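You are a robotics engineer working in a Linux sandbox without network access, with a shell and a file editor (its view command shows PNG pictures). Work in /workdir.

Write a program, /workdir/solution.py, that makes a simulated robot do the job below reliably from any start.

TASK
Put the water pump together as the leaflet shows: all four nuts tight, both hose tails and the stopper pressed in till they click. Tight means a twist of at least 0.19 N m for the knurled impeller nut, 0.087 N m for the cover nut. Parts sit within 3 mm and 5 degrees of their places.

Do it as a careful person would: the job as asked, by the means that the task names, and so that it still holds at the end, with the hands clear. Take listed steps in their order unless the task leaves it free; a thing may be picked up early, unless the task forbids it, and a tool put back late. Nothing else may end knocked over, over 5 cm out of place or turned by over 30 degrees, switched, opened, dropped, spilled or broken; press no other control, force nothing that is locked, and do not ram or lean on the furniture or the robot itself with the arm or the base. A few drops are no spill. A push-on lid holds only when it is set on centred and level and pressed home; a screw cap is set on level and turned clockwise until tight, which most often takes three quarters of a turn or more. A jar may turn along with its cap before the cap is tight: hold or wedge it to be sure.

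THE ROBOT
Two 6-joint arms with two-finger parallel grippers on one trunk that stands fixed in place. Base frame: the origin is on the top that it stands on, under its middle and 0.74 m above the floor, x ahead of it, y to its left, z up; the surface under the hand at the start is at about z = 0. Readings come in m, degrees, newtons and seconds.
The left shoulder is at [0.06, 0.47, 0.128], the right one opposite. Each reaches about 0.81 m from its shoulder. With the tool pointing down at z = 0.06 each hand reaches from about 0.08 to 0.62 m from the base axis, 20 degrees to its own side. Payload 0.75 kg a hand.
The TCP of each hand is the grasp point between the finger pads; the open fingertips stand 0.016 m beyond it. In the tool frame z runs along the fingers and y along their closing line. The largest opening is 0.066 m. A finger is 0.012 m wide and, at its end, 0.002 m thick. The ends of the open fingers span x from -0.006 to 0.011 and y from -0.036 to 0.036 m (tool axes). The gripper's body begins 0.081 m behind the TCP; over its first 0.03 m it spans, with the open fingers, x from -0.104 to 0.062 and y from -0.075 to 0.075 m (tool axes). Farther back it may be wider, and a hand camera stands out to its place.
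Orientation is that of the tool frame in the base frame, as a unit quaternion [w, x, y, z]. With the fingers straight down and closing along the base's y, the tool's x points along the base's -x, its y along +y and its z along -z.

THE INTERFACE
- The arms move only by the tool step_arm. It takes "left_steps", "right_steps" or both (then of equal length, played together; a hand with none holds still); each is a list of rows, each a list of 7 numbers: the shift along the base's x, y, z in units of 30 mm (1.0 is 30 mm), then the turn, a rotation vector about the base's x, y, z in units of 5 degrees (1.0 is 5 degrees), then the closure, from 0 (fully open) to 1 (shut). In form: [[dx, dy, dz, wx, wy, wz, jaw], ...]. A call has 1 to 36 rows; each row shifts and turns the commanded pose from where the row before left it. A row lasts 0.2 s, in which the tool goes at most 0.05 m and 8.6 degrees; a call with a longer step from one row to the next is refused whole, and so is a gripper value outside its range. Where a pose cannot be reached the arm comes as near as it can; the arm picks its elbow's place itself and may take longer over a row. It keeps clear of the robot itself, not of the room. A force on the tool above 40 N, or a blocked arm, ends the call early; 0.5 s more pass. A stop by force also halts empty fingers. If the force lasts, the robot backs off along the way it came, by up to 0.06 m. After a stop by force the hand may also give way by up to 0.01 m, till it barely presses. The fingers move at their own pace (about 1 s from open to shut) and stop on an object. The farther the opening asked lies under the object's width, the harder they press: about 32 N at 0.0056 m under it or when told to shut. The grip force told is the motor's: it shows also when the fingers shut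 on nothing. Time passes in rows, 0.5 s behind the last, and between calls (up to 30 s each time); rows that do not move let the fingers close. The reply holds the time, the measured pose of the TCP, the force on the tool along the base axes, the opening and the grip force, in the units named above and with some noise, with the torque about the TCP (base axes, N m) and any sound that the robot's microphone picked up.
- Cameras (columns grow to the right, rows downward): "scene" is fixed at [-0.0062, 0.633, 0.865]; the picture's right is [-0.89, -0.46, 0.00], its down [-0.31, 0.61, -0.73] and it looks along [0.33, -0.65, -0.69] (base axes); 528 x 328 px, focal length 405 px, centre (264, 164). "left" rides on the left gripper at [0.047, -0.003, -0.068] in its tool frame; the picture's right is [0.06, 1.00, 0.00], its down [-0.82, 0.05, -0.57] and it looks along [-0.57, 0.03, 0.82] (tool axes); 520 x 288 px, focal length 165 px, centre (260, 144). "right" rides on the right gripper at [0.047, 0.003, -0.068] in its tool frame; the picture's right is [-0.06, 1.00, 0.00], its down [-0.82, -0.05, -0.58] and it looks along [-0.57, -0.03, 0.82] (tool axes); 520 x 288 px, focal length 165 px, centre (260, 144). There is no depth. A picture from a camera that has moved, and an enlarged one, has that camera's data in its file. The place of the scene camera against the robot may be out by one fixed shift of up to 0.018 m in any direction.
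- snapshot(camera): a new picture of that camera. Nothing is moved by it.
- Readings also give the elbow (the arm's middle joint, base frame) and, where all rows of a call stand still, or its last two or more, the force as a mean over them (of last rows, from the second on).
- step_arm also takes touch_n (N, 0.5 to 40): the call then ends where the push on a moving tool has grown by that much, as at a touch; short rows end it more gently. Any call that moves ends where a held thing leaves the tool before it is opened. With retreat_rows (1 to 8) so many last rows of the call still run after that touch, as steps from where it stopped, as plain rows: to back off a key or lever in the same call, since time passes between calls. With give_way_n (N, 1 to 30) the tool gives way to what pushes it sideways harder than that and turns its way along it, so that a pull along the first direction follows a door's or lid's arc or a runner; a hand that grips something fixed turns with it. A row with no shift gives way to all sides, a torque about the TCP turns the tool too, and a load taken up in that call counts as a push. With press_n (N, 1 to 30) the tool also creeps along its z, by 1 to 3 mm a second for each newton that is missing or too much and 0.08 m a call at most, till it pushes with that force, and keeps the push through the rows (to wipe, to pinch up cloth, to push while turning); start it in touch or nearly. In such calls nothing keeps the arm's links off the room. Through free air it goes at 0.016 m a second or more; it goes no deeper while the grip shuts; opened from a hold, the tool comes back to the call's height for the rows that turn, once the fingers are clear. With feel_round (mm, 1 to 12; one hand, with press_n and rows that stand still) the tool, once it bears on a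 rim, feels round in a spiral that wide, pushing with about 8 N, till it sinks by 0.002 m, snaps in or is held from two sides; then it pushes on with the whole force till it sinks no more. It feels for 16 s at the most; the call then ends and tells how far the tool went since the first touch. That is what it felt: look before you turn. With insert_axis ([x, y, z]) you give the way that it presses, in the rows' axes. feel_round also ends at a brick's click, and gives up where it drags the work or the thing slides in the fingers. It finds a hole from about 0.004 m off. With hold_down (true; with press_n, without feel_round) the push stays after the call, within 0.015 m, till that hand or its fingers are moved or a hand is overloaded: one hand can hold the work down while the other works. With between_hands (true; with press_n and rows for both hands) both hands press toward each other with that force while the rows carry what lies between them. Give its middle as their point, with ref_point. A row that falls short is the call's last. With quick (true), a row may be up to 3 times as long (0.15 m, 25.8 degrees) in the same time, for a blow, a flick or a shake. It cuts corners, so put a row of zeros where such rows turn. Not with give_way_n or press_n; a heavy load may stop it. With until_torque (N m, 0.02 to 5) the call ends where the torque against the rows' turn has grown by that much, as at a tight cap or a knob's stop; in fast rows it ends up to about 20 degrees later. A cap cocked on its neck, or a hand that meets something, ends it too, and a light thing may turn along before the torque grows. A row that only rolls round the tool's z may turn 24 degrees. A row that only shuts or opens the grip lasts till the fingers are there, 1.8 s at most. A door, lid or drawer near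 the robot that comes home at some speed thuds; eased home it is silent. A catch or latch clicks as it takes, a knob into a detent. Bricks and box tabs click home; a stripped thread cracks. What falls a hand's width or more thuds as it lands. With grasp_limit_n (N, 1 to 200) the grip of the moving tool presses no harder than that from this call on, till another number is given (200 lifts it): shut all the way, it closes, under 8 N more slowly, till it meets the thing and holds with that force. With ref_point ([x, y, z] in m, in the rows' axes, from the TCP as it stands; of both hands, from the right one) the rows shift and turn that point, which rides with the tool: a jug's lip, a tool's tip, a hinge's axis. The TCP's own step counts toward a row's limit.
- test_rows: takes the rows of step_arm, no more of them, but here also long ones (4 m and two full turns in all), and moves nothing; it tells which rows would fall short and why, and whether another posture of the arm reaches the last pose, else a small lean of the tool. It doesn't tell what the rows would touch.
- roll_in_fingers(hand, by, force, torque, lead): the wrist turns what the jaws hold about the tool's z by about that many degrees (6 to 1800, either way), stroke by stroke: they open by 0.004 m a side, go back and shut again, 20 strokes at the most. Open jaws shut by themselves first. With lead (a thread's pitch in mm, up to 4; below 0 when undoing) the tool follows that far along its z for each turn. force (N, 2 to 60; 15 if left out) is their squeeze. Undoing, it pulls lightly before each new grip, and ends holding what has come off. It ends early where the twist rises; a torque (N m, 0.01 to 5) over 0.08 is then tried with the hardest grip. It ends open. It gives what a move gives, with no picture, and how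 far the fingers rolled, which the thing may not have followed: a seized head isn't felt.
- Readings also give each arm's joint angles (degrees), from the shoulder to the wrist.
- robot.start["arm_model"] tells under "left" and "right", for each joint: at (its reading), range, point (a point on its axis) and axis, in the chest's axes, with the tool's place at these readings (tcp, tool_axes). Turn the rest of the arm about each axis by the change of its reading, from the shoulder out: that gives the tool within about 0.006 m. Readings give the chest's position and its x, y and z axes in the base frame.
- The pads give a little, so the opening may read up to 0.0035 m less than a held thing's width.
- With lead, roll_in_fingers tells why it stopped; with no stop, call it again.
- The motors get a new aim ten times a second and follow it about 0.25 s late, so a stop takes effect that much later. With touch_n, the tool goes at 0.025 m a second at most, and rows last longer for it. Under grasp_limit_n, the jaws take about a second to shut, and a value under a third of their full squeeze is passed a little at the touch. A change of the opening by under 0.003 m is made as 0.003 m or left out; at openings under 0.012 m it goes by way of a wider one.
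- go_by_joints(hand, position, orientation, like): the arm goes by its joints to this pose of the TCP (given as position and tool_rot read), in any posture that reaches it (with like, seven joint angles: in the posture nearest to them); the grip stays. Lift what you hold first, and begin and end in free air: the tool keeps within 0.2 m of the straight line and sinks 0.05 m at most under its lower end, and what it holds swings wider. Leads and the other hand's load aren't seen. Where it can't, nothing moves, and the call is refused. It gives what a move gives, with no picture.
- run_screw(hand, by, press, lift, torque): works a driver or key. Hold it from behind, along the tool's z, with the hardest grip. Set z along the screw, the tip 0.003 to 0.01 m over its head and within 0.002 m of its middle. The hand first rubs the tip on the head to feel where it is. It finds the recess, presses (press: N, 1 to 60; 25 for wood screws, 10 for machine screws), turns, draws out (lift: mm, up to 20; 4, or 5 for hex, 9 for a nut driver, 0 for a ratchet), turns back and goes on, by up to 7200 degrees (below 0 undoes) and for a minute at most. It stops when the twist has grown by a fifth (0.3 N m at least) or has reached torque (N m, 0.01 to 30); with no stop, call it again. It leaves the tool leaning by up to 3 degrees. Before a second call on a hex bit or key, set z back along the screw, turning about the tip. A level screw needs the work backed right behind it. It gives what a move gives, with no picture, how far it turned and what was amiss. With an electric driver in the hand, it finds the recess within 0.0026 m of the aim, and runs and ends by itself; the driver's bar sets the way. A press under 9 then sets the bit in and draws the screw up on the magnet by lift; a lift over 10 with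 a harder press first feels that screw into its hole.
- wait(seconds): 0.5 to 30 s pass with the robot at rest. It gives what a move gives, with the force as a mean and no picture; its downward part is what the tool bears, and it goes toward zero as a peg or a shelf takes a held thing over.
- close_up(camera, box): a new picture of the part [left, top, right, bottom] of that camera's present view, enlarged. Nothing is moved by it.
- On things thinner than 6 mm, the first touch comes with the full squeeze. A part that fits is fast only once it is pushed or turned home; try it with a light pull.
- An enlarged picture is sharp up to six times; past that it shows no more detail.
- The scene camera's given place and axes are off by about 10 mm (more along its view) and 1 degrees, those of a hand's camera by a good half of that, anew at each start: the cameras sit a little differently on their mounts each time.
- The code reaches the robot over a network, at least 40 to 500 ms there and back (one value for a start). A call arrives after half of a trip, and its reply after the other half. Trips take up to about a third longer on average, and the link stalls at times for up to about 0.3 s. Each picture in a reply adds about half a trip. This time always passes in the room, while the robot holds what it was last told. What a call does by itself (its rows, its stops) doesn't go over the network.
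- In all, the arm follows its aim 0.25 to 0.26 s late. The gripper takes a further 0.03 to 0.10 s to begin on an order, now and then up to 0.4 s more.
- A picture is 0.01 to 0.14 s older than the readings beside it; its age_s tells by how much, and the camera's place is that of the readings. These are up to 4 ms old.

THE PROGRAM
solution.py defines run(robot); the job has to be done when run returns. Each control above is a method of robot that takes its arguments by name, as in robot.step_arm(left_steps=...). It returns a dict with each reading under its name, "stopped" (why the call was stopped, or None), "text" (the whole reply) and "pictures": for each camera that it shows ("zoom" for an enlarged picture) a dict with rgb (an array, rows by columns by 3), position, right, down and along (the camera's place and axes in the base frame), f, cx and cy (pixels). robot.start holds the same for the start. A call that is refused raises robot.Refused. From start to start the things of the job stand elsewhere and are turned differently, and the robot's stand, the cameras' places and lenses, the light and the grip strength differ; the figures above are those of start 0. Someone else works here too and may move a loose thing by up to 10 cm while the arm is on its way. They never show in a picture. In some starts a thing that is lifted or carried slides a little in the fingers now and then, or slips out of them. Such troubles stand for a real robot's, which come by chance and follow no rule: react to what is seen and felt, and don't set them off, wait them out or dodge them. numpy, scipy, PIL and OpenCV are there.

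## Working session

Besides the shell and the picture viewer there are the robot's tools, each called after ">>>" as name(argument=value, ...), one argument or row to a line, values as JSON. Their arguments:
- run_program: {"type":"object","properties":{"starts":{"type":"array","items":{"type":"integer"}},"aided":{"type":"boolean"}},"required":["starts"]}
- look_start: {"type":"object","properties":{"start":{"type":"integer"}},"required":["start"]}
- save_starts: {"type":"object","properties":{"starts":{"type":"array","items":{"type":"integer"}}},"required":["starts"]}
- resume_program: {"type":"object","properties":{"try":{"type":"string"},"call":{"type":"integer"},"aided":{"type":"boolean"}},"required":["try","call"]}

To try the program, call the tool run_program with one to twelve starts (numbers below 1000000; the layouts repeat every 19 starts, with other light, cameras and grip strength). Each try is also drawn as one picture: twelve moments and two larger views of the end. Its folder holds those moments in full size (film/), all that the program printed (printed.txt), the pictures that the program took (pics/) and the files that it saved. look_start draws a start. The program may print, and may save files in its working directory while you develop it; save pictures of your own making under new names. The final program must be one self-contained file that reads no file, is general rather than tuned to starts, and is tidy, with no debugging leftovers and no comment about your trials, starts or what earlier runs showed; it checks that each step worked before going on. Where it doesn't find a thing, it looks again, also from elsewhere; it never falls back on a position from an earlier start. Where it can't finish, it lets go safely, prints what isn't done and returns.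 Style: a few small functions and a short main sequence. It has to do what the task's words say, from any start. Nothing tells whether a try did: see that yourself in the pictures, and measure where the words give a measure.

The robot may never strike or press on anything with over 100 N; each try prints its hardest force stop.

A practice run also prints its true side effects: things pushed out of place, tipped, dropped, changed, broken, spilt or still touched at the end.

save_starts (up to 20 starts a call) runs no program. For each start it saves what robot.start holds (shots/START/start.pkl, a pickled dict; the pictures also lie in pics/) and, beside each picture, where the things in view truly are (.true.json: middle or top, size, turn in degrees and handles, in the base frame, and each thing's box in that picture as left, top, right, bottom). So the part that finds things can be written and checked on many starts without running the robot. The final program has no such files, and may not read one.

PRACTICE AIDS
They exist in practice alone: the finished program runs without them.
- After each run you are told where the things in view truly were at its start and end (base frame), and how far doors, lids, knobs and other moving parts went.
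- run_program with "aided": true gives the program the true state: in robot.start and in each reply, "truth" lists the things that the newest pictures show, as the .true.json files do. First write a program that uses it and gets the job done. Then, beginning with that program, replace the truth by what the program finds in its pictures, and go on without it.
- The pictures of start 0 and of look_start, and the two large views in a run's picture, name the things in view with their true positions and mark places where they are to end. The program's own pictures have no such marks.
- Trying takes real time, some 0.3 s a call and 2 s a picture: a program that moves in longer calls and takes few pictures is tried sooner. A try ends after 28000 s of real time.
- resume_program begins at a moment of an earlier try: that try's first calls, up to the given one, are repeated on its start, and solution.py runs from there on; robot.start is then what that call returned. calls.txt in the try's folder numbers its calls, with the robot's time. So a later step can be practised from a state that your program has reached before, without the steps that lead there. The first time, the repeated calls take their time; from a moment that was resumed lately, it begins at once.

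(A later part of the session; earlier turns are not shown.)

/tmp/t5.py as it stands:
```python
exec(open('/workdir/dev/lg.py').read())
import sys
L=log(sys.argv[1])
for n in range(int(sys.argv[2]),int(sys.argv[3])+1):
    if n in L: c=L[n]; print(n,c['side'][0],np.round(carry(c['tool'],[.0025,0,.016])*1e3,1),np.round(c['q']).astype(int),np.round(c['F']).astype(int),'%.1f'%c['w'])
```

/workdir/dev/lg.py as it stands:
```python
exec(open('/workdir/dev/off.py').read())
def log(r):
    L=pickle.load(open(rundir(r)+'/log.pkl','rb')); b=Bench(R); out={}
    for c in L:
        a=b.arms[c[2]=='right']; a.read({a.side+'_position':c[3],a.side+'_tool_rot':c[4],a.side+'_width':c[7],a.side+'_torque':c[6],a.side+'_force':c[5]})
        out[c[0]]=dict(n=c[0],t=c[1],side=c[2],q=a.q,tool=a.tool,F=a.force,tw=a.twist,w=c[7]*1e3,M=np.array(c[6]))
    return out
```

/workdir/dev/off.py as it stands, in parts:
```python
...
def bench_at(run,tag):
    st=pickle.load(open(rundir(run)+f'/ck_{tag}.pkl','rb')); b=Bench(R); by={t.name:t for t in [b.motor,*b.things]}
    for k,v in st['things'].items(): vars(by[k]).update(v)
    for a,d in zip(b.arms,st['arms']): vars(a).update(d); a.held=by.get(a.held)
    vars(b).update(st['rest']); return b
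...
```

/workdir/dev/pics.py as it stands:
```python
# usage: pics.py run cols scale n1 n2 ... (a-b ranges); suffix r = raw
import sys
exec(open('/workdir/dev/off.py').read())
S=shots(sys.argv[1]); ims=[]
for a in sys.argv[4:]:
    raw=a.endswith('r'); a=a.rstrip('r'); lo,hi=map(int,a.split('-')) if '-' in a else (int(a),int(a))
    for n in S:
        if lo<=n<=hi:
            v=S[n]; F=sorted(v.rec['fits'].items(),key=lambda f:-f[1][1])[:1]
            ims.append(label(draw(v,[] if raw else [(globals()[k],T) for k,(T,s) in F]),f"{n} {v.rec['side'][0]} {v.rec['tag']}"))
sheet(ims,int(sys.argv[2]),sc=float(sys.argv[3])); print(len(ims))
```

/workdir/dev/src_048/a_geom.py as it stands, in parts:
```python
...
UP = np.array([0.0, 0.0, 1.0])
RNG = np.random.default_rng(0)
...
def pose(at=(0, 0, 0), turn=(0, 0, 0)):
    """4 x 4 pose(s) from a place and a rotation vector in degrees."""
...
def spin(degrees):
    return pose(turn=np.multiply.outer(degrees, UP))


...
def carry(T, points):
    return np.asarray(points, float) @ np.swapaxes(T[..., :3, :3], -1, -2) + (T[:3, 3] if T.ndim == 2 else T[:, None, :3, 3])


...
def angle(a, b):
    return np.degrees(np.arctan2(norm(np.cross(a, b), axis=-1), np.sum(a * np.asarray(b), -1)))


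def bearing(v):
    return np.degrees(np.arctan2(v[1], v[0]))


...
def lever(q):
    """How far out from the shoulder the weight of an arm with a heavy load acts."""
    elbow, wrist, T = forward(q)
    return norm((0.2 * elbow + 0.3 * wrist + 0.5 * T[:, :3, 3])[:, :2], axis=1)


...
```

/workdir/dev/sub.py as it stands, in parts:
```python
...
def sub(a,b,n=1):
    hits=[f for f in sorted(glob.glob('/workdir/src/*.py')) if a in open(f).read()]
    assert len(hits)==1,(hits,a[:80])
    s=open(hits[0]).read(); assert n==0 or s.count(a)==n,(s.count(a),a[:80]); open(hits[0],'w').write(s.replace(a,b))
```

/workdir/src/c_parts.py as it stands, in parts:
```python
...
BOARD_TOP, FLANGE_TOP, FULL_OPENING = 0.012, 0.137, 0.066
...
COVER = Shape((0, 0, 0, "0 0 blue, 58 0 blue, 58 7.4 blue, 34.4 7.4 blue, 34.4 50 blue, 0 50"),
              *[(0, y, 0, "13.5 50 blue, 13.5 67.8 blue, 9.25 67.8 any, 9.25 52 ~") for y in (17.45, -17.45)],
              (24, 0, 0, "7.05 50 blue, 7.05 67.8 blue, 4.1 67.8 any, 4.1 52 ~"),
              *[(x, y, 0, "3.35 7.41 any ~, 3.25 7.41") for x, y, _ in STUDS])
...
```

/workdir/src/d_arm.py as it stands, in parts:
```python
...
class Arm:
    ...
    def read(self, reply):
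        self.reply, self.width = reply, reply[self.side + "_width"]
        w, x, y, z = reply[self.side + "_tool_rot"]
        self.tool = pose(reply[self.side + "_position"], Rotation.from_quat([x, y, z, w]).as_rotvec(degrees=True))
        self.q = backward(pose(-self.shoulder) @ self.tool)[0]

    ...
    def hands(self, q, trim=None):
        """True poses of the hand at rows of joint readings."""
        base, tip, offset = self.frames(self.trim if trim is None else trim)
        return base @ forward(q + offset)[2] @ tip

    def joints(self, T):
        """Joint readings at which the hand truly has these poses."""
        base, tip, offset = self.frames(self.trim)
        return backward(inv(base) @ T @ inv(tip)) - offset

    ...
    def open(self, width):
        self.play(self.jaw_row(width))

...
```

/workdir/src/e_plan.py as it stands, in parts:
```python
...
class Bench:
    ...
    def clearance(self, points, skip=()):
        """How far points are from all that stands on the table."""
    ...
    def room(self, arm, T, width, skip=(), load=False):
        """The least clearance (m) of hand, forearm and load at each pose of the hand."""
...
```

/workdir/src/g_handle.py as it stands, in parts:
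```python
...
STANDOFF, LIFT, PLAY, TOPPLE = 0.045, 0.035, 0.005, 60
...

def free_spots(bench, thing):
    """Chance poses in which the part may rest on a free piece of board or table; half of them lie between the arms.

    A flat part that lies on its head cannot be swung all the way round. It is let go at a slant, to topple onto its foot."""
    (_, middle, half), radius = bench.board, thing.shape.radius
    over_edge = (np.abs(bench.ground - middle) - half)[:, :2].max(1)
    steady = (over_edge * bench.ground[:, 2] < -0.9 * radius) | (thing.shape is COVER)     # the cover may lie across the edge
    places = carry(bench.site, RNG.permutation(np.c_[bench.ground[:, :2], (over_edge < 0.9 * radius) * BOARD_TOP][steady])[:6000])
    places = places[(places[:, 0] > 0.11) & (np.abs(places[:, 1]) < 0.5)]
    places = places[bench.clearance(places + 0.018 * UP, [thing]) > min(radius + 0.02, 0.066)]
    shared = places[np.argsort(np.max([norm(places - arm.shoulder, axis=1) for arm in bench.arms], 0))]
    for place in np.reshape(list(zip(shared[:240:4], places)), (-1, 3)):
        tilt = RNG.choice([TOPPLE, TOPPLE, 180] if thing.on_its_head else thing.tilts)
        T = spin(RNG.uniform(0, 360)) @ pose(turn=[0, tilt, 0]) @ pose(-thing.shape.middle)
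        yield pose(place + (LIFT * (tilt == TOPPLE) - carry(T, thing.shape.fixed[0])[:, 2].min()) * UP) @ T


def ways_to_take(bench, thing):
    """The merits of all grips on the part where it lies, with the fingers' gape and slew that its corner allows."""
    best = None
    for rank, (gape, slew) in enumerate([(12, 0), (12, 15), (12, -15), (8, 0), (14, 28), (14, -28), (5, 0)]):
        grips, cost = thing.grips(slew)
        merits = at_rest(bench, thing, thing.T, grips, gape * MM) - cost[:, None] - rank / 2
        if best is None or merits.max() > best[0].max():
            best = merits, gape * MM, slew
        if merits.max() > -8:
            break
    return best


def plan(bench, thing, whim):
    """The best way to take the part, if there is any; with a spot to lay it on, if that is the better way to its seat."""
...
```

```bash
cd /workdir; cp -r src dev/src_049; dev/ov 049 | grep -v "^start" | cut -c1-100 | head -40; W=150 dev/tr 109 500 1300 'arrive|recognise|examine|come_clear|sight . cover 24 0.[78]|release|sweep' | sed -n '/#### cover/,$p' | head -90
```

```text
     arrive left hand does not get to its place 239 
     play left hand lost its hold or fell short 269 
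     play HeldUp(right arm was held up 402 
     locate orange hose tail is not where it should be 1158 
     locate cover is not where it should be 526 
     play left hand lost its hold or fell short 527 
     arrive right hand does not get to its place 631 
     play HeldUp(right arm was held up 671 
     play left hand lost its hold or fell short 797,849 
     turn fingers have slipped off cover nut 1 879 
     travel dropped 279,1002 
     play HeldUp(left arm was held up 799 
     check_hold ceramic ring is not in fingers 265 
     arrive left hand does not get to its place 609 
     check_hold cover is not in fingers 641,881,1172 
     arrive right hand does not get to its place 685,709,952 
     play right hand lost its hold or fell short 907,1138 
     travel dropped 578 
     locate orange hose tail is not where it should be 1113 
     arrive left hand does not get to its place 364 
     check_hold ceramic ring is not in fingers 219 
     play left hand lost its hold or fell short 259,399 
     locate impeller is not where it should be 455 
 532 #### cover
 532 plan cover 0 right lean 0/0 tip [0 0 53.5] open 74 RELAY [123.3 -62.4 12]
 532 pick cover
 545 shut r 200 61.6
 547 set_down r
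 555 touch_down r 3.87 84.4/-3 84.0/-3 83.6/3 83.6/6 83.6/8
 562 plan cover 0 right lean 33/30 tip [-2 0 54] open 74 RELAY [134.3 -24.9 12]
 562 pick cover
 575 shut r 200 61.6
 577 set_down r
 586 touch_down r 2.48 82.1/-3 80.2/3 80.2/1 80.1/5 80.0/5
 593 plan cover 0 left lean 16/15 tip [1 0 53.6] open 74 slew
 593 pick cover
 620 plan cover 0.333 left lean 16/15 tip [1 0 56.1] open 74 slew
 620 pick cover
 640 shut l 200 42.6
 641 !! check_hold Failed('the cover is not in the fingers')
 652 plan cover 0.667 right lean 17/15 tip [-1 0 56.1] open 76 slew RELAY [138.7 41.9 12]
 652 pick cover
 697 plan cover 1 right lean 16/15 tip [0 0 60] open 76 slew RELAY [136.7 64.3 12]
 697 pick cover
 860 note_clutter balls 127 board [81.9 -0.2 0] [211.9 349.6 12] scores [0.86, 0.93, 0.8, 0.66, 0.86, 0.8, 0.65, 0.61, 0.77, 0.83, 0.62, 0.81, 0.65]
 860 plan cover 1.33 right lean 16/15 tip [0 0 57.5] open 76 slew RELAY [136.4 28.2 12]
 860 pick cover
 880 shut r 200 0.0
 881 !! check_hold Failed('the cover is not in the fingers')
 895 plan cover 1.67 right lean 30/30 tip [0 0 57.5] open 74 RELAY [129.5 80 12]
 895 pick cover
 906 shut r 200 61.6
 907 STOP step_arm stopped in row 7 (right hand): the held thing left the tool; the commanded pose is now the measured one
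 907 !! play Failed('the right hand lost its hold or fell short')
 926 plan cover 2 right lean 15/15 tip [-1 0 53.6] open 74 slew RELAY [135.1 28.5 12]
 926 pick cover
1106 note_clutter balls 100 board [95.9 -0.3 0] [225.9 349.7 12] scores [0.86, 0.93, 0.8, 0.66, 0.86, 0.79, 0.67, 0.64, 0.6, 0.82, 0.69, 0.73, 0.67]
1106 plan cover 2 right lean 30/30 tip [0 0 60] open 74 slew RELAY [134.4 41.9 12]
1106 pick cover
1137 shut r 200 41.8
1138 STOP step_arm stopped in row 7 (right hand): the held thing left the tool; the commanded pose is now the measured one
1138 !! play Failed('the right hand lost its hold or fell short')
1150 plan cover 2 right lean 31/30 tip [0 0 57.5] open 74 slew RELAY [130.1 -51.1 12]
1150 pick cover
1171 shut r 200 16.7
1172 !! check_hold Failed('the cover is not in the fingers')
1186 plan cover 2 right lean 15/15 tip [-0.5 0 55.6] open 74 RELAY [130.4 35.5 12]
1186 pick cover
1200 shut r 200 61.6
1202 set_down r
1211 touch_down r 2.66 85.2/-4 85.0/-4 84.9/0 84.8/1 84.9/5
1220 plan cover 2 left lean 30/30 tip [2 0 56.5] open 74
1220 pick cover
1230 shut l 200 61.6
1232 put_on l cover
1232 line_up l cover
1233 SKIPPED
1233 SUMMARY 0:k2p1!1 1:p1P1 2:p1 3:p1s1 4:p1 SKIP 5:k13!9 ABORT
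```

```bash
cd /workdir && W=150 dev/tr 109 532 712 'examine|come_clear|release|sweep' | head -60; OMP_NUM_THREADS=1 python3 /tmp/t5.py 109 597 610; python3 dev/pics.py 109 3 0.7 590-660
```

```text
 532 see_on_seat l gasket 0.87 [0 0 0.1 -0.1 -0.2] true[-5 0 1] tilt 0/0
 532 CK 5 t 1053.8 real 1132
 532 #### cover
 532 plan cover 0 right lean 0/0 tip [0 0 53.5] open 74 RELAY [123.3 -62.4 12]
 532 pick cover
 537 sight r cover 24 0.84 [-0.3 -0.2 -0.1 -0.2 0.1] true[-6 0 0] tilt 0/0
 539 arrive r [-0.2 -0.1 0.4] x2
 540 sight r cover 24 0.85 [-0.1 0.5 -0.2 0 0] true[-6 0 0] tilt 0/0
 544 arrive r [0.3 0.1 0] x4
 545 shut r 200 61.6
 547 sight r cover 24 0.84 [-0.1 -0.3 -0.2 0.1 0] true[-6 -1 0] tilt 0/0
 547 set_down r
 550 arrive r [-0.5 0.9 1.1] x2
 555 touch_down r 3.87 84.4/-3 84.0/-3 83.6/3 83.6/6 83.6/8
 562 recognise cover [121.3 -72.4] 10058 3 0.80 [120 -63.1 42.4] true[-5 2 0] tilt 8/7
 562 plan cover 0 right lean 33/30 tip [-2 0 54] open 74 RELAY [134.3 -24.9 12]
 562 pick cover
 566 sight r cover 24 0.82 [0.1 0.4 0.5 0 -0.1] true[-5 2 -1] tilt 8/7
 571 arrive r [0.6 -0.7 -1.1] x5
 572 sight r cover 24 0.81 [0 -0.1 -0.3 0.1 0] true[-5 2 0] tilt 8/7
 574 arrive r [0.6 0 0.4] x2
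 575 shut r 200 61.6
 577 sight r cover 24 0.80 [0.3 0.3 -0.1 0.2 -0.1] true[-5 2 -1] tilt 8/7
 577 set_down r
 581 arrive r [0.9 0.9 2.5] x3
 586 touch_down r 2.48 82.1/-3 80.2/3 80.2/1 80.1/5 80.0/5
 593 recognise cover [130 -34.5] 10197 3 0.80 [128.2 -25.8 43.3] true[-4 2 -1] tilt 9/8
 593 plan cover 0 left lean 16/15 tip [1 0 53.6] open 74 slew
 593 pick cover
 598 sight l cover 24 0.85 [1.1 2.7 -2.3 0.2 -0.3] true[-5 -1 1] tilt 9/8
 599 arrive l [0 -0.7 1.6] x1
 600 sight l cover 24 0.86 [-0.2 -0.2 -0.2 0 0] true[-5 -1 1] tilt 9/8
 609 !! arrive Failed('the left hand does not get to its place')
 620 recognise cover [127 -37.5] 10195 3 0.80 [125.4 -28.7 43.1] true[-4 2 -1] tilt 8/8
 620 plan cover 0.333 left lean 16/15 tip [1 0 56.1] open 74 slew
 620 pick cover
 625 sight l cover 24 0.85 [0.9 2.8 -2.6 0.2 -0.4] true[-5 -1 2] tilt 8/8
 628 arrive l [-0.5 -0.1 1] x3
 629 sight l cover 24 0.85 [-0.1 -0.1 -0.1 0 0] true[-5 -1 2] tilt 8/8
 639 arrive l [0.7 0.5 -2.6] x10
 640 shut l 200 42.6
 641 !! check_hold Failed('the cover is not in the fingers')
 652 recognise cover [107.8 -37] 8824 3 0.75 [102.2 -24.9 41.3] true[-4 2 -1] tilt 6/6
 652 plan cover 0.667 right lean 17/15 tip [-1 0 56.1] open 76 slew RELAY [138.7 41.9 12]
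 652 pick cover
 656 sight r cover 24 0.81 [0.2 -0.2 0 -0.1 -0.1] true[-4 2 -1] tilt 6/6
 659 arrive r [-0.2 -0.9 0] x3
 660 sight r cover 24 0.78 [-0.3 -0.1 -0.2 0 0] true[-4 2 -1] tilt 6/6
 685 !! arrive Failed('the right hand does not get to its place')
 697 recognise cover [105.8 -43.8] 8720 3 0.75 [100.2 -31.3 41] true[-5 2 -1] tilt 6/6
 697 plan cover 1 right lean 16/15 tip [0 0 60] open 76 slew RELAY [136.7 64.3 12]
 697 pick cover
 701 sight r cover 24 0.83 [-0.3 0.3 0.1 0 0] true[-5 2 -1] tilt 6/6
 703 arrive r [-0.4 -0.5 1] x2
 704 sight r cover 24 0.80 [-0.1 -0.3 0 0 0] true[-5 2 -1] tilt 6/6
 709 !! arrive Failed('the right hand does not get to its place')
597 l [131.  -10.2 100.4] [ -77   32   72  -12   68 -148] [ 1 -3  4] 66.1
599 l [127.1 -13.   74.4] [ -77   35   74  -12   65 -148] [-2  6 -4] 66.1
601 l [125.8 -17.1  61.9] [ -78   36   75  -12   62 -148] [1 4 5] 66.1
602 l [125.2 -18.2  62.1] [ -78   36   75  -12   62 -148] [-1 12  2] 66.1
603 l [125.4 -17.4  61.5] [ -77   35   76  -13   61 -147] [ 1  4 12] 66.1
604 l [123.9 -20.1  62.1] [ -78   35   76  -12   60 -148] [0 5 8] 66.1
605 l [124.5 -18.1  61.4] [ -78   35   76  -13   61 -148] [ 0 10 11] 66.1
606 l [124.4 -17.9  61.3] [ -78   35   76  -12   61 -148] [ 0 10 15] 66.1
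607 l [124.  -18.4  61.2] [ -78   35   76  -12   61 -148] [ 1  7 16] 66.1
608 l [124.1 -18.3  61.2] [ -78   35   76  -12   61 -148] [ 0 15 13] 66.1
609 l [124.2 -18.   61. ] [ -78   35   76  -12   61 -148] [ 0 13 15] 66.1
610 l [123.8 -18.3  61.3] [ -78   35   76  -13   61 -148] [ 2 -7  5] 66.1
12
```

View /tmp/v.png

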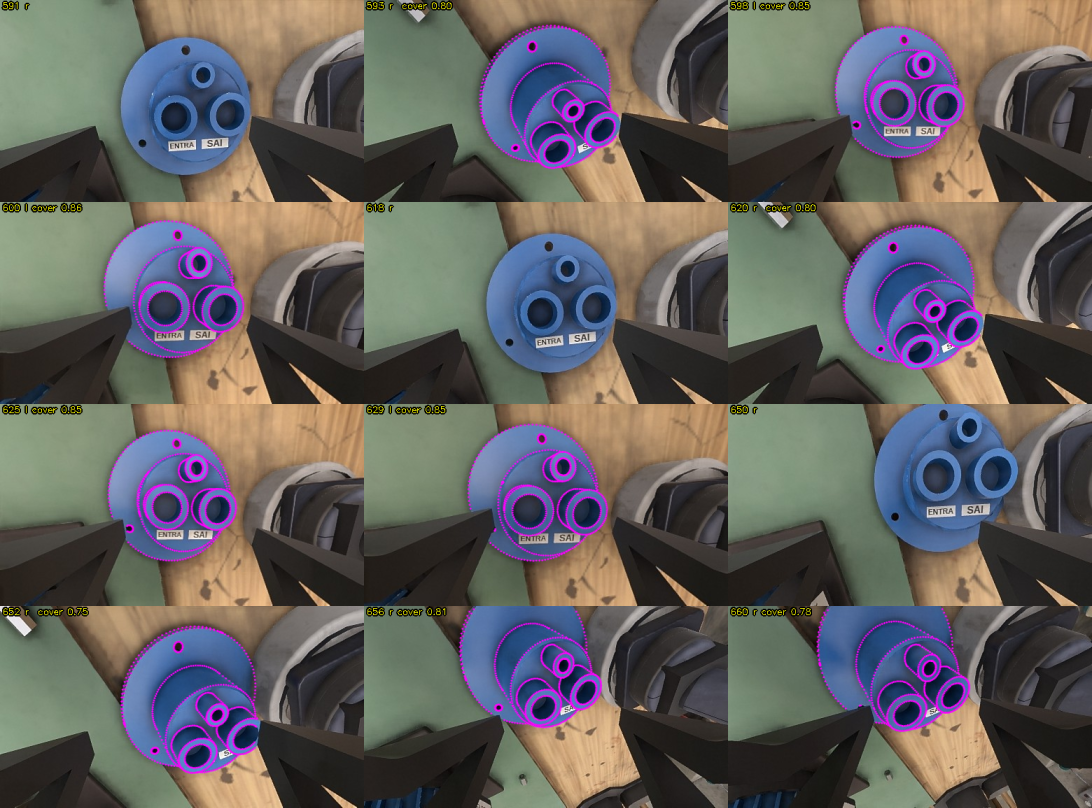

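```bash
cd /workdir && cat > /tmp/e7.py <<'E'
exec(open('/workdir/dev/sub.py').read())
s=open('/workdir/src/g_handle.py').read()
a=s.index('def free_spots('); b=s.index('def ways_to_take(')
s=s[:a]+'''def free_places(bench, thing):
    """Free places of the board and the table, by chance; every other one lies between the arms."""
    places = carry(bench.site, RNG.permutation(bench.ground)[:8000] * [1, 1, 0])
    places = places[(places[:, 0] > 0.11) & (np.abs(places[:, 1]) < 0.5)]
    places = places[bench.clearance(places + 0.025 * UP, [thing]) > min(thing.shape.radius + 0.02, 0.066)]
    shared = places[np.argsort(np.max([norm(places - arm.shoulder, axis=1) for arm in bench.arms], 0))]
    return np.reshape(list(zip(shared[:300:1 if thing.shape is COVER else 4], places)), (-1, 3))


def free_spots(bench, thing):
    """Chance poses in which the part may rest. Only the cover may lie across the board's edge, which tips it.

    A flat part that lies on its head cannot be swung all the way round. It is let go at a slant, to topple onto its foot."""
    (site, middle, half), foot = bench.board, 0.87 * thing.shape.radius
    for place in free_places(bench, thing):
        local = (carry(inv(site), place) - middle)[:2]
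        over_edge, axis = max(zip(np.abs(local) - half[:2], (0, 1)))
        if abs(over_edge) > (0.01 if thing.shape is COVER else foot):
            slope = np.degrees(BOARD_TOP / (foot + over_edge)) if 0 < over_edge < foot else 0
            tilt = RNG.choice([TOPPLE, TOPPLE, 180] if thing.on_its_head else thing.tilts)
            T = pose(turn=slope * np.sign(local[axis]) * np.cross(UP, site[:3, axis]))
            T = T @ spin(RNG.uniform(0, 360)) @ pose(turn=[0, tilt, 0]) @ pose(-thing.shape.middle)
            height = BOARD_TOP * (over_edge < 0) + LIFT * (tilt == TOPPLE) - carry(T, thing.shape.fixed[0])[:, 2].min()
            yield pose(place + height * UP) @ T


'''+s[b:]
open('/workdir/src/g_handle.py','w').write(s)
sub('''        if merits.max() > -8:
            break''','''        if merits.max() > -8 or thing.shape is COVER:
            break''')
E
python3 /tmp/e7.py; cat > /tmp/t18.py <<'E'
exec(open('/workdir/dev/off.py').read())
import time
for run in ['109','108','115','111','119','048_start104']:
    b=bench_at(run,'5'); th=b.things[5]; T0=th.T; b.ground=np.tile(b.ground,(8,1))+RNG.normal(size=(8*len(b.ground),3))*[.003,.003,0]
    for rep in range(4):
        th.T=T0; s=run+' '; t=time.time()
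        for leg in range(4):
            w=plan(b,th,0)
            if w is None: s+='NONE'; break
            a=w.arm; s+=f"{a.side[0]}{angle((th.T@w.grip)[:3,2],-UP):.0f}"+'[%.3f %.3f] room %.0f '%(lever(a.joints(th.T@w.grip))[0],lever(a.joints((th.place if w.spot is None else w.spot)@w.grip))[0],b.room(a,th.T@w.grip,.066,[th])[0]*1e3)
            if w.spot is None: break
            th.T=w.spot; s+='>%d,%d'%tuple(w.spot[:2,3]*1e3)+' t%.0f y%.0f> '%(angle(w.spot[:3,2],UP),bearing(w.spot[:2,0]))
        print(s,'%.0fs'%(time.time()-t))
E
OMP_NUM_THREADS=1 python3 /tmp/t18.py
```

```text
109 r15[0.318 0.451] room 25 >128,51 t8 y151> l9[0.379 0.404] room 16  1s
109 r15[0.316 0.396] room 25 >144,-5 t9 y151> l8[0.438 0.402] room 11  2s
109 r0[0.323 0.450] room 25 >138,38 t9 y-145> l9[0.364 0.402] room 6  1s
109 r0[0.326 0.447] room 25 >142,37 t9 y-15> l9[0.379 0.417] room 18  1s
108 r0[0.337 0.469] room 25 >136,56 t9 y-173> l9[0.363 0.411] room 16  1s
108 r15[0.318 0.454] room 25 >137,61 t9 y132> l11[0.383 0.398] room 7  1s
108 r0[0.337 0.469] room 25 >131,56 t8 y-174> l8[0.362 0.411] room 13  1s
108 r15[0.318 0.461] room 25 >131,64 t9 y144> l9[0.376 0.398] room 5  1s
115 r0[0.375 0.400] room 25 >136,-19 t0 y165> l15[0.448 0.417] room 24  2s
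115 r0[0.375 0.407] room 25 >134,-15 t0 y-115> l15[0.409 0.423] room 16  1s
115 r0[0.375 0.401] room 25 >139,-21 t0 y-147> l15[0.426 0.423] room 22  1s
115 r0[0.375 0.400] room 25 >133,-17 t0 y144> l15[0.448 0.423] room 15  1s
111 r11[0.198 0.428] room 25 >140,5 t0 y138> l15[0.443 0.426] room 20  1s
111 r11[0.198 0.417] room 25 >137,0 t0 y-131> l15[0.407 0.426] room 14  1s
111 r19[0.170 0.431] room 25 >139,6 t0 y178> l15[0.423 0.430] room 21  1s
111 r19[0.170 0.419] room 25 >151,-7 t6 y-173> l9[0.433 0.426] room 10  1s
119 r18[0.307 0.396] room 25 >142,3 t0 y62> l15[0.439 0.422] room 5  1s
119 r11[0.280 0.427] room 25 >142,3 t0 y-116> l15[0.397 0.425] room 23  1s
119 r11[0.280 0.431] room 25 >139,8 t0 y-122> l15[0.393 0.425] room 23  1s
119 r11[0.280 0.424] room 25 >139,1 t0 y-102> l15[0.395 0.425] room 19  1s
048_start104 r9[0.281 0.426] room 25 >141,2 t0 y-145> l15[0.411 0.344] room 24  1s
048_start104 r9[0.281 0.444] room 25 >222,1 t0 y-133> l15[0.429 0.344] room 25  1s
048_start104 r9[0.281 0.420] room 25 >136,-3 t0 y-138> l15[0.408 0.341] room 25  1s
048_start104 r9[0.281 0.425] room 25 >138,1 t0 y-111> l15[0.400 0.344] room 20  1s
```

```bash
cd /workdir && W=210 dev/tr 106 585 990 'examine|come_clear|release|sweep|recognise|sight . (cover 24|motor)|touch|arrive . \[|line_up|put_on|inspect' | head -70
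```

```text
 585 arrive r 0.3 1.8 [0.3 0.1 1.9] x12
 591 probe r cover [-0.1 0 0] True [0.2 0.2 -6.9 -0.7 -0.6] F[-2.2 -11.8 -8.5]
 597 secure cover
 601 see_on_seat l cover 0.83 [-0.8 -0.5 0.1 0 -0.1] true[1 -6 0] tilt 0/0
 601 CK 6 t 1239.0 real 1334
 601 #### cover nut 1
 601 RAKE [142.2 -227.4 3.5]
 601 rake cover nut 1
 620 plan cover nut 1 0.333 right lean 45/45 tip [0 0 11] open 26 slew
 620 pick cover nut 1
 624 sight r cover nut 1 24 0.70 [0.4 -1.3 -1.1 0.5 -0.5] true[-3 -2 3] tilt 90/90
 626 sight r cover nut 1 24 0.77 [0 0.2 0.4 -0.3 0] true[-3 -2 2] tilt 90/90
 631 !! arrive Failed('the right hand does not get to its place')
 643 plan cover nut 1 0.667 right lean 15/0 tip [0 0 13] open 24 slew RELAY [296.5 -390.3 5.1]
 643 pick cover nut 1
 647 sight r cover nut 1 24 0.87 [-0.7 -1.7 -0.9 -21.9 -40] true[-2 -1 2] tilt 90/90
 649 sight r cover nut 1 24 0.88 [0 0.2 0.1 -22.5 -39.6] true[-2 -1 2] tilt 90/90
 651 shut r 200 9.1
 653 sight r cover nut 1 24 0.79 [1.1 1.2 -0.1 -22.7 -18.3] true[-2 -1 2] tilt 90/90
 653 set_down r
 662 plan cover nut 1 0.667 right lean 31/60 tip [1.7 0 10] open 24
 662 pick cover nut 1
 666 sight r cover nut 1 24 0.44 [2.7 -3.8 -1.3 22.5 20.6] true[-9 -4 0] tilt 90/91
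 667 sight r cover nut 1 72 0.64 [2.4 -4.2 -6 -22.4 -9] true[-9 -3 6] tilt 90/98
 669 sight r cover nut 1 24 0.51 [-2.3 -1.5 0.1 27 30] true[-6 -2 6] tilt 90/103
 671 STOP step_arm stopped in row 10 (right hand): the force on the tool passed its limit at 40 N (the readings are from after the stop); the commanded pose is now the measured one
 671 !! play HeldUp('the right arm was held up')
 683 plan cover nut 1 1 right lean 30/60 tip [0 0 11] open 24
 683 pick cover nut 1
 687 sight r cover nut 1 24 0.71 [-1.1 -0.3 -1 0.3 -0.1] true[-7 -5 1] tilt 90/89
 689 sight r cover nut 1 24 0.68 [-0.1 0 0 -0.3 0.5] true[-7 -5 1] tilt 90/90
 693 shut r 200 10.3
 695 sight r cover nut 1 24 0.99 [0.5 -0.3 0.5 0.3 -0.4] true[-8 -5 1] tilt 90/89
 698 sight r cover nut 1 24 0.97 [0 0.1 0 0.1 0.1] true[2 -7 -1] tilt 180/0
 703 arrive r 0.3 1.8 [0 -0.1 1.6] x3
 708 probe r cover nut 1 [0.2 -0.4 0] False [1.3 0.7 -0.7 0 0.4] F[2.7 1 7]
 718 arrive r 0.3 1.8 [0.1 -0.4 0] x9
 724 probe r cover nut 1 [0.7 -1.3 0] False [1.2 0.1 -0.5 -0.1 0.7] F[-2.4 -3 7.1]
 733 arrive r 0.3 1.8 [0.1 0.1 -0.2] x8
 738 sight r cover nut 1 24 0.88 [0 0 0 -0.2 -0.2] true[2 -7 0] tilt 179/1
 738 probe r cover nut 1 [-0.3 0.6 0] True [0.2 1.2 -5 -0.8 0.9] F[-7.2 -5.9 0.1]
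 743 secure cover nut 1
 749 see_on_seat l cover nut 1 0.82 [-0.1 -0.9 5.5 -0.2 0] true[2 -5 1] tilt 180/0
 749 screw cover nut 1
 749 stroke_plan cover nut 1 left lean 15 stroke 48
 758 see_on_seat l cover nut 1 0.83 [0.6 -0.1 4.7 0.3 -0.3] true[0 -5 1] tilt 180/0
 797 STOP step_arm stopped in row 11 (left hand): the held thing left the tool; the commanded pose is now the measured one
 797 !! play Failed('the left hand lost its hold or fell short')
 803 secure cover nut 1
 809 see_on_seat l cover nut 1 0.90 [-0.1 -0.7 0.1 0.2 0] true[2 -5 1] tilt 180/0
 809 screw cover nut 1
 809 stroke_plan cover nut 1 left lean 10 stroke 48
 820 see_on_seat l cover nut 1 0.80 [0.6 0.1 -0.6 0.6 0.4] true[0 -5 1] tilt 180/0
 829 tighten l cover nut 1 48
 849 STOP step_arm stopped in row 2 (left hand): the held thing left the tool; the commanded pose is now the measured one
 849 !! play Failed('the left hand lost its hold or fell short')
 856 secure cover nut 1
 862 see_on_seat l cover nut 1 0.93 [-0.2 -0.6 -0.6 0.3 0.1] true[2 -5 1] tilt 180/0
 862 screw cover nut 1
 862 stroke_plan cover nut 1 left lean 15 stroke 48
 871 see_on_seat l cover nut 1 0.82 [0.4 0.1 -1.3 0.2 0.2] true[0 -5 1] tilt 180/0
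 877 tighten l cover nut 1 48
 879 !! turn Failed('the fingers have slipped off the cover nut 1')
 885 secure cover nut 1
 891 see_on_seat l cover nut 1 0.93 [-0.2 -0.6 -0.6 0.3 0.1] true[2 -5 1] tilt 180/0
 891 screw cover nut 1
 891 stroke_plan cover nut 1 left lean 15 stroke 48
 903 see_on_seat l cover nut 1 0.80 [0.6 0 -1.3 0.4 0.4] true[0 -5 1] tilt 180/0
 906 tighten l cover nut 1 48
 913 = True -1 10 -12 10 -2 7 7
```

```bash
cd /workdir && cat > /tmp/t19.py <<'E'
exec(open('/workdir/dev/lg.py').read())
import sys
run,tag=sys.argv[1:3]; L=log(run); b=bench_at(run,tag); th=b.things[int(tag)]; print('seat',th.place[:3,3]*1e3)
for r in sys.argv[3:]:
  lo,hi,*st=map(int,r.split('-'))
  for n in range(lo,hi+1,*st):
    if n in L: c=L[n]; a=b.arms[c['side']=='right']; T=a.hands(c['q'])[0]; print(n,'nut in hand',np.round(carry(inv(T),carry(th.place,[0,0,.016]))*1e3,1),np.round(c['q']).astype(int),np.round(c['F']@T[:3,:3]).astype(int),'w %.1f tw %.2f'%(c['w'],c['tw']))
E
cp /tmp/t19.py dev/nutlog.py; OMP_NUM_THREADS=1 python3 dev/nutlog.py 106 6 762-790-7 794-797 824-836-2 845-849 874-879 904-913
```

```text
seat [327.39   6.   147.4 ]
762 nut in hand [  2.7   1.2 -11.7] [-54  54  26 -17  99 -57] [ -8 -16  -5] w 18.5 tw 0.04
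769 nut in hand [ 0.4  0.6 -4.2] [-55  54  24 -17 100 -34] [-3 -3  0] w 11.0 tw 0.13
776 nut in hand [ 1.1  0.8 -1.7] [-54  54  24 -17 100 -34] [-13  -9  -7] w 10.3 tw 0.09
783 nut in hand [-0.6  0.6 -1.3] [-55  54  24 -17 100 -35] [7 4 1] w 10.1 tw 0.07
790 nut in hand [-0.7  0.9  1.3] [-54  53  24 -17 100 -34] [ -9  -8 -15] w 9.4 tw 0.08
794 nut in hand [-0.5  0.2 -2.7] [-55  54  24 -17 100 -34] [13 12 10] w 10.1 tw 0.04
795 nut in hand [ 0.4  0.2 -4.6] [-54  54  24 -17 100 -34] [7 3 3] w 10.3 tw 0.13
796 nut in hand [ 0.4  0.2 -3.4] [-55  54  25 -17 100 -34] [ 5  6 12] w 10.1 tw 0.01
797 nut in hand [-0.6  0.7  4.2] [-54  53  25 -17 100 -36] [-2 -2 -1] w 0.0 tw -0.01
824 nut in hand [ 0.5  0.8 -7. ] [-56  53  26 -12  99 -58] [3 7 5] w 18.0 tw -0.02
826 nut in hand [-0.4  0.3  1.3] [-56  53  25 -12 100 -35] [12  9  6] w 18.0 tw 0.01
828 nut in hand [-1.1 -0.2 -4.1] [-57  53  25 -12  99 -35] [13 10 13] w 9.8 tw 0.04
830 nut in hand [ 0.3  0.6 -1.5] [-56  53  25 -12 100 -75] [ 2  8 -6] w 9.1 tw 0.05
832 nut in hand [ 0.3  0.8 -1.4] [-56  53  25 -12 100 -59] [5 9 1] w 9.4 tw 0.09
834 nut in hand [ 0.2  0.3 -1.8] [-56  53  25 -12  99 -43] [13 12 -1] w 9.4 tw 0.09
836 nut in hand [ 2.4  0.4 -6.9] [-56  53  25 -12 100 -75] [-1 -2 -1] w 9.1 tw 0.11
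845 nut in hand [-0.2  0.2 -1.5] [-56  53  25 -11 100 -51] [7 8 5] w 10.3 tw 0.13
846 nut in hand [-1.5  0.5 -2.4] [-56  53  25 -12 100 -76] [ 5 21  6] w 9.4 tw 0.21
847 nut in hand [-0.5  0.7  1. ] [-56  53  25 -12 100 -75] [ -2 -11 -11] w 9.1 tw 0.13
848 nut in hand [-0.6  0.4  1.4] [-56  53  25 -12 100 -67] [ 6 13 -1] w 9.4 tw 0.15
849 nut in hand [0.4 0.6 3.7] [-56  53  25 -12 100 -59] [ 1  1 -1] w 0.0 tw -0.02
874 nut in hand [-2.2  1.2  1.1] [-54  53  25 -17 100 -57] [2 4 3] w 18.7 tw -0.00
875 nut in hand [-0.8  1.7  1.1] [-54  53  24 -17 100 -58] [2 4 2] w 18.7 tw -0.05
876 nut in hand [-0.2  2.  -2.4] [-54  53  25 -17 100 -58] [1 2 1] w 18.7 tw 0.01
877 nut in hand [ 0.4  1.  -0.5] [-54  53  25 -17 100 -34] [-9 -8 -5] w 18.7 tw 0.02
878 nut in hand [-1.  1. -1.] [-54  53  25 -17 100 -74] [ -1 -10 -13] w 9.1 tw 0.21
879 nut in hand [-0.8  2.3  3.7] [-54  53  24 -17 100 -74] [ 4 15  5] w 0.0 tw -0.01
904 nut in hand [-6.7  6.2 26.9] [-54  56  15 -18 106 -59] [1 4 2] w 18.0 tw -0.03
905 nut in hand [ 0.1  2.2 -1.2] [-54  53  25 -17 100 -58] [-2 -2 -1] w 18.0 tw 0.04
906 nut in hand [-0.2  1.5  2.1] [-54  53  24 -17 100 -34] [2 2 0] w 18.0 tw 0.05
907 nut in hand [-0.   1.  -5.9] [-54  54  25 -17 100 -74] [  0  -9 -14] w 9.4 tw 0.18
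908 nut in hand [ 0.2  0.9 -6. ] [-54  55  24 -17 101 -66] [  0  -6 -13] w 9.6 tw 0.29
909 nut in hand [-0.2  0.8 -4.1] [-54  54  25 -17 100 -74] [-3 -5 -1] w 9.4 tw 0.01
910 nut in hand [-0.2  0.7 -4.1] [-54  54  25 -17 100 -67] [ -3 -10  -1] w 9.6 tw 0.24
911 nut in hand [-1.   0.7 -3.2] [-54  54  25 -17 100 -74] [2 6 0] w 9.4 tw -0.02
912 nut in hand [-0.9  0.8 -3.2] [-54  54  25 -17 100 -66] [ -5 -15  -8] w 9.4 tw 0.24
913 nut in hand [-1.4  2.6  3.1] [-54  53  24 -17 100 -58] [5 9 6] w 16.3 tw 0.03
```

```bash
cd /workdir && ls && ls dev && wc -l src/* && cat dev/build.py
```

```text
dev
pics
runs
shots
solution.py
src
start0
tab.py
armerr.pkl
armfit.py
build.py
collect.py
common.py
dbg.py
drop.py
e1.py
e2.py
e3.py
e4.py
e5.py
e6.py
evalfind.py
harness.py
lagfit.py
lg.py
m1.py
m2.py
m3.py
m4.py
m5.py
m6.py
m7.py
m8.py
m9.py
meas_cover.py
meas_fing.py
meas_motor.py
meas_parts.py
mk.sh
mont.py
mpics.py
nutlog.py
off.py
ov
pics.py
plan2.py
plan3.py
plantest.py
plot.py
repfind.py
routetest.py
showlog.py
smoke.py
src_046
src_047
src_047b
src_048
src_049
src_old
start0.py
sub.py
taketest.py
tools.py
tr
truths.pkl
vis0.py
xlib.py
  141 src/a_geom.py
  252 src/b_fit.py
  159 src/c_parts.py
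  224 src/d_arm.py
  112 src/e_plan.py
  379 src/f_look.py
  424 src/g_handle.py
   79 src/h_main.py
 1770 total
# usage: build.py final | build.py dev [ck.pkl|-] [extra.py]
import sys,glob,base64,zlib,pickle
src=''.join(open(f).read() for f in sorted(glob.glob('/workdir/src/*.py')))
if sys.argv[1]=='dev':
    ck='None'
    if len(sys.argv)>2 and sys.argv[2]!='-':
        raw=open(sys.argv[2],'rb').read(); ck='pickle.loads(zlib.decompress(base64.b64decode(%r)))'%base64.b64encode(zlib.compress(raw)); print('resume at call',pickle.loads(raw)['n'])
    src+=open('/workdir/dev/start0.py').read()+'\nCK=%s\n'%ck+open('/workdir/dev/harness.py').read()
    for f in sys.argv[3:]: src+=open(f).read() if f.endswith('.py') else f+'\n'
compile(src,'solution.py','exec'); open('/workdir/solution.py','w').write(src); print(len(src.splitlines()),'lines')
```

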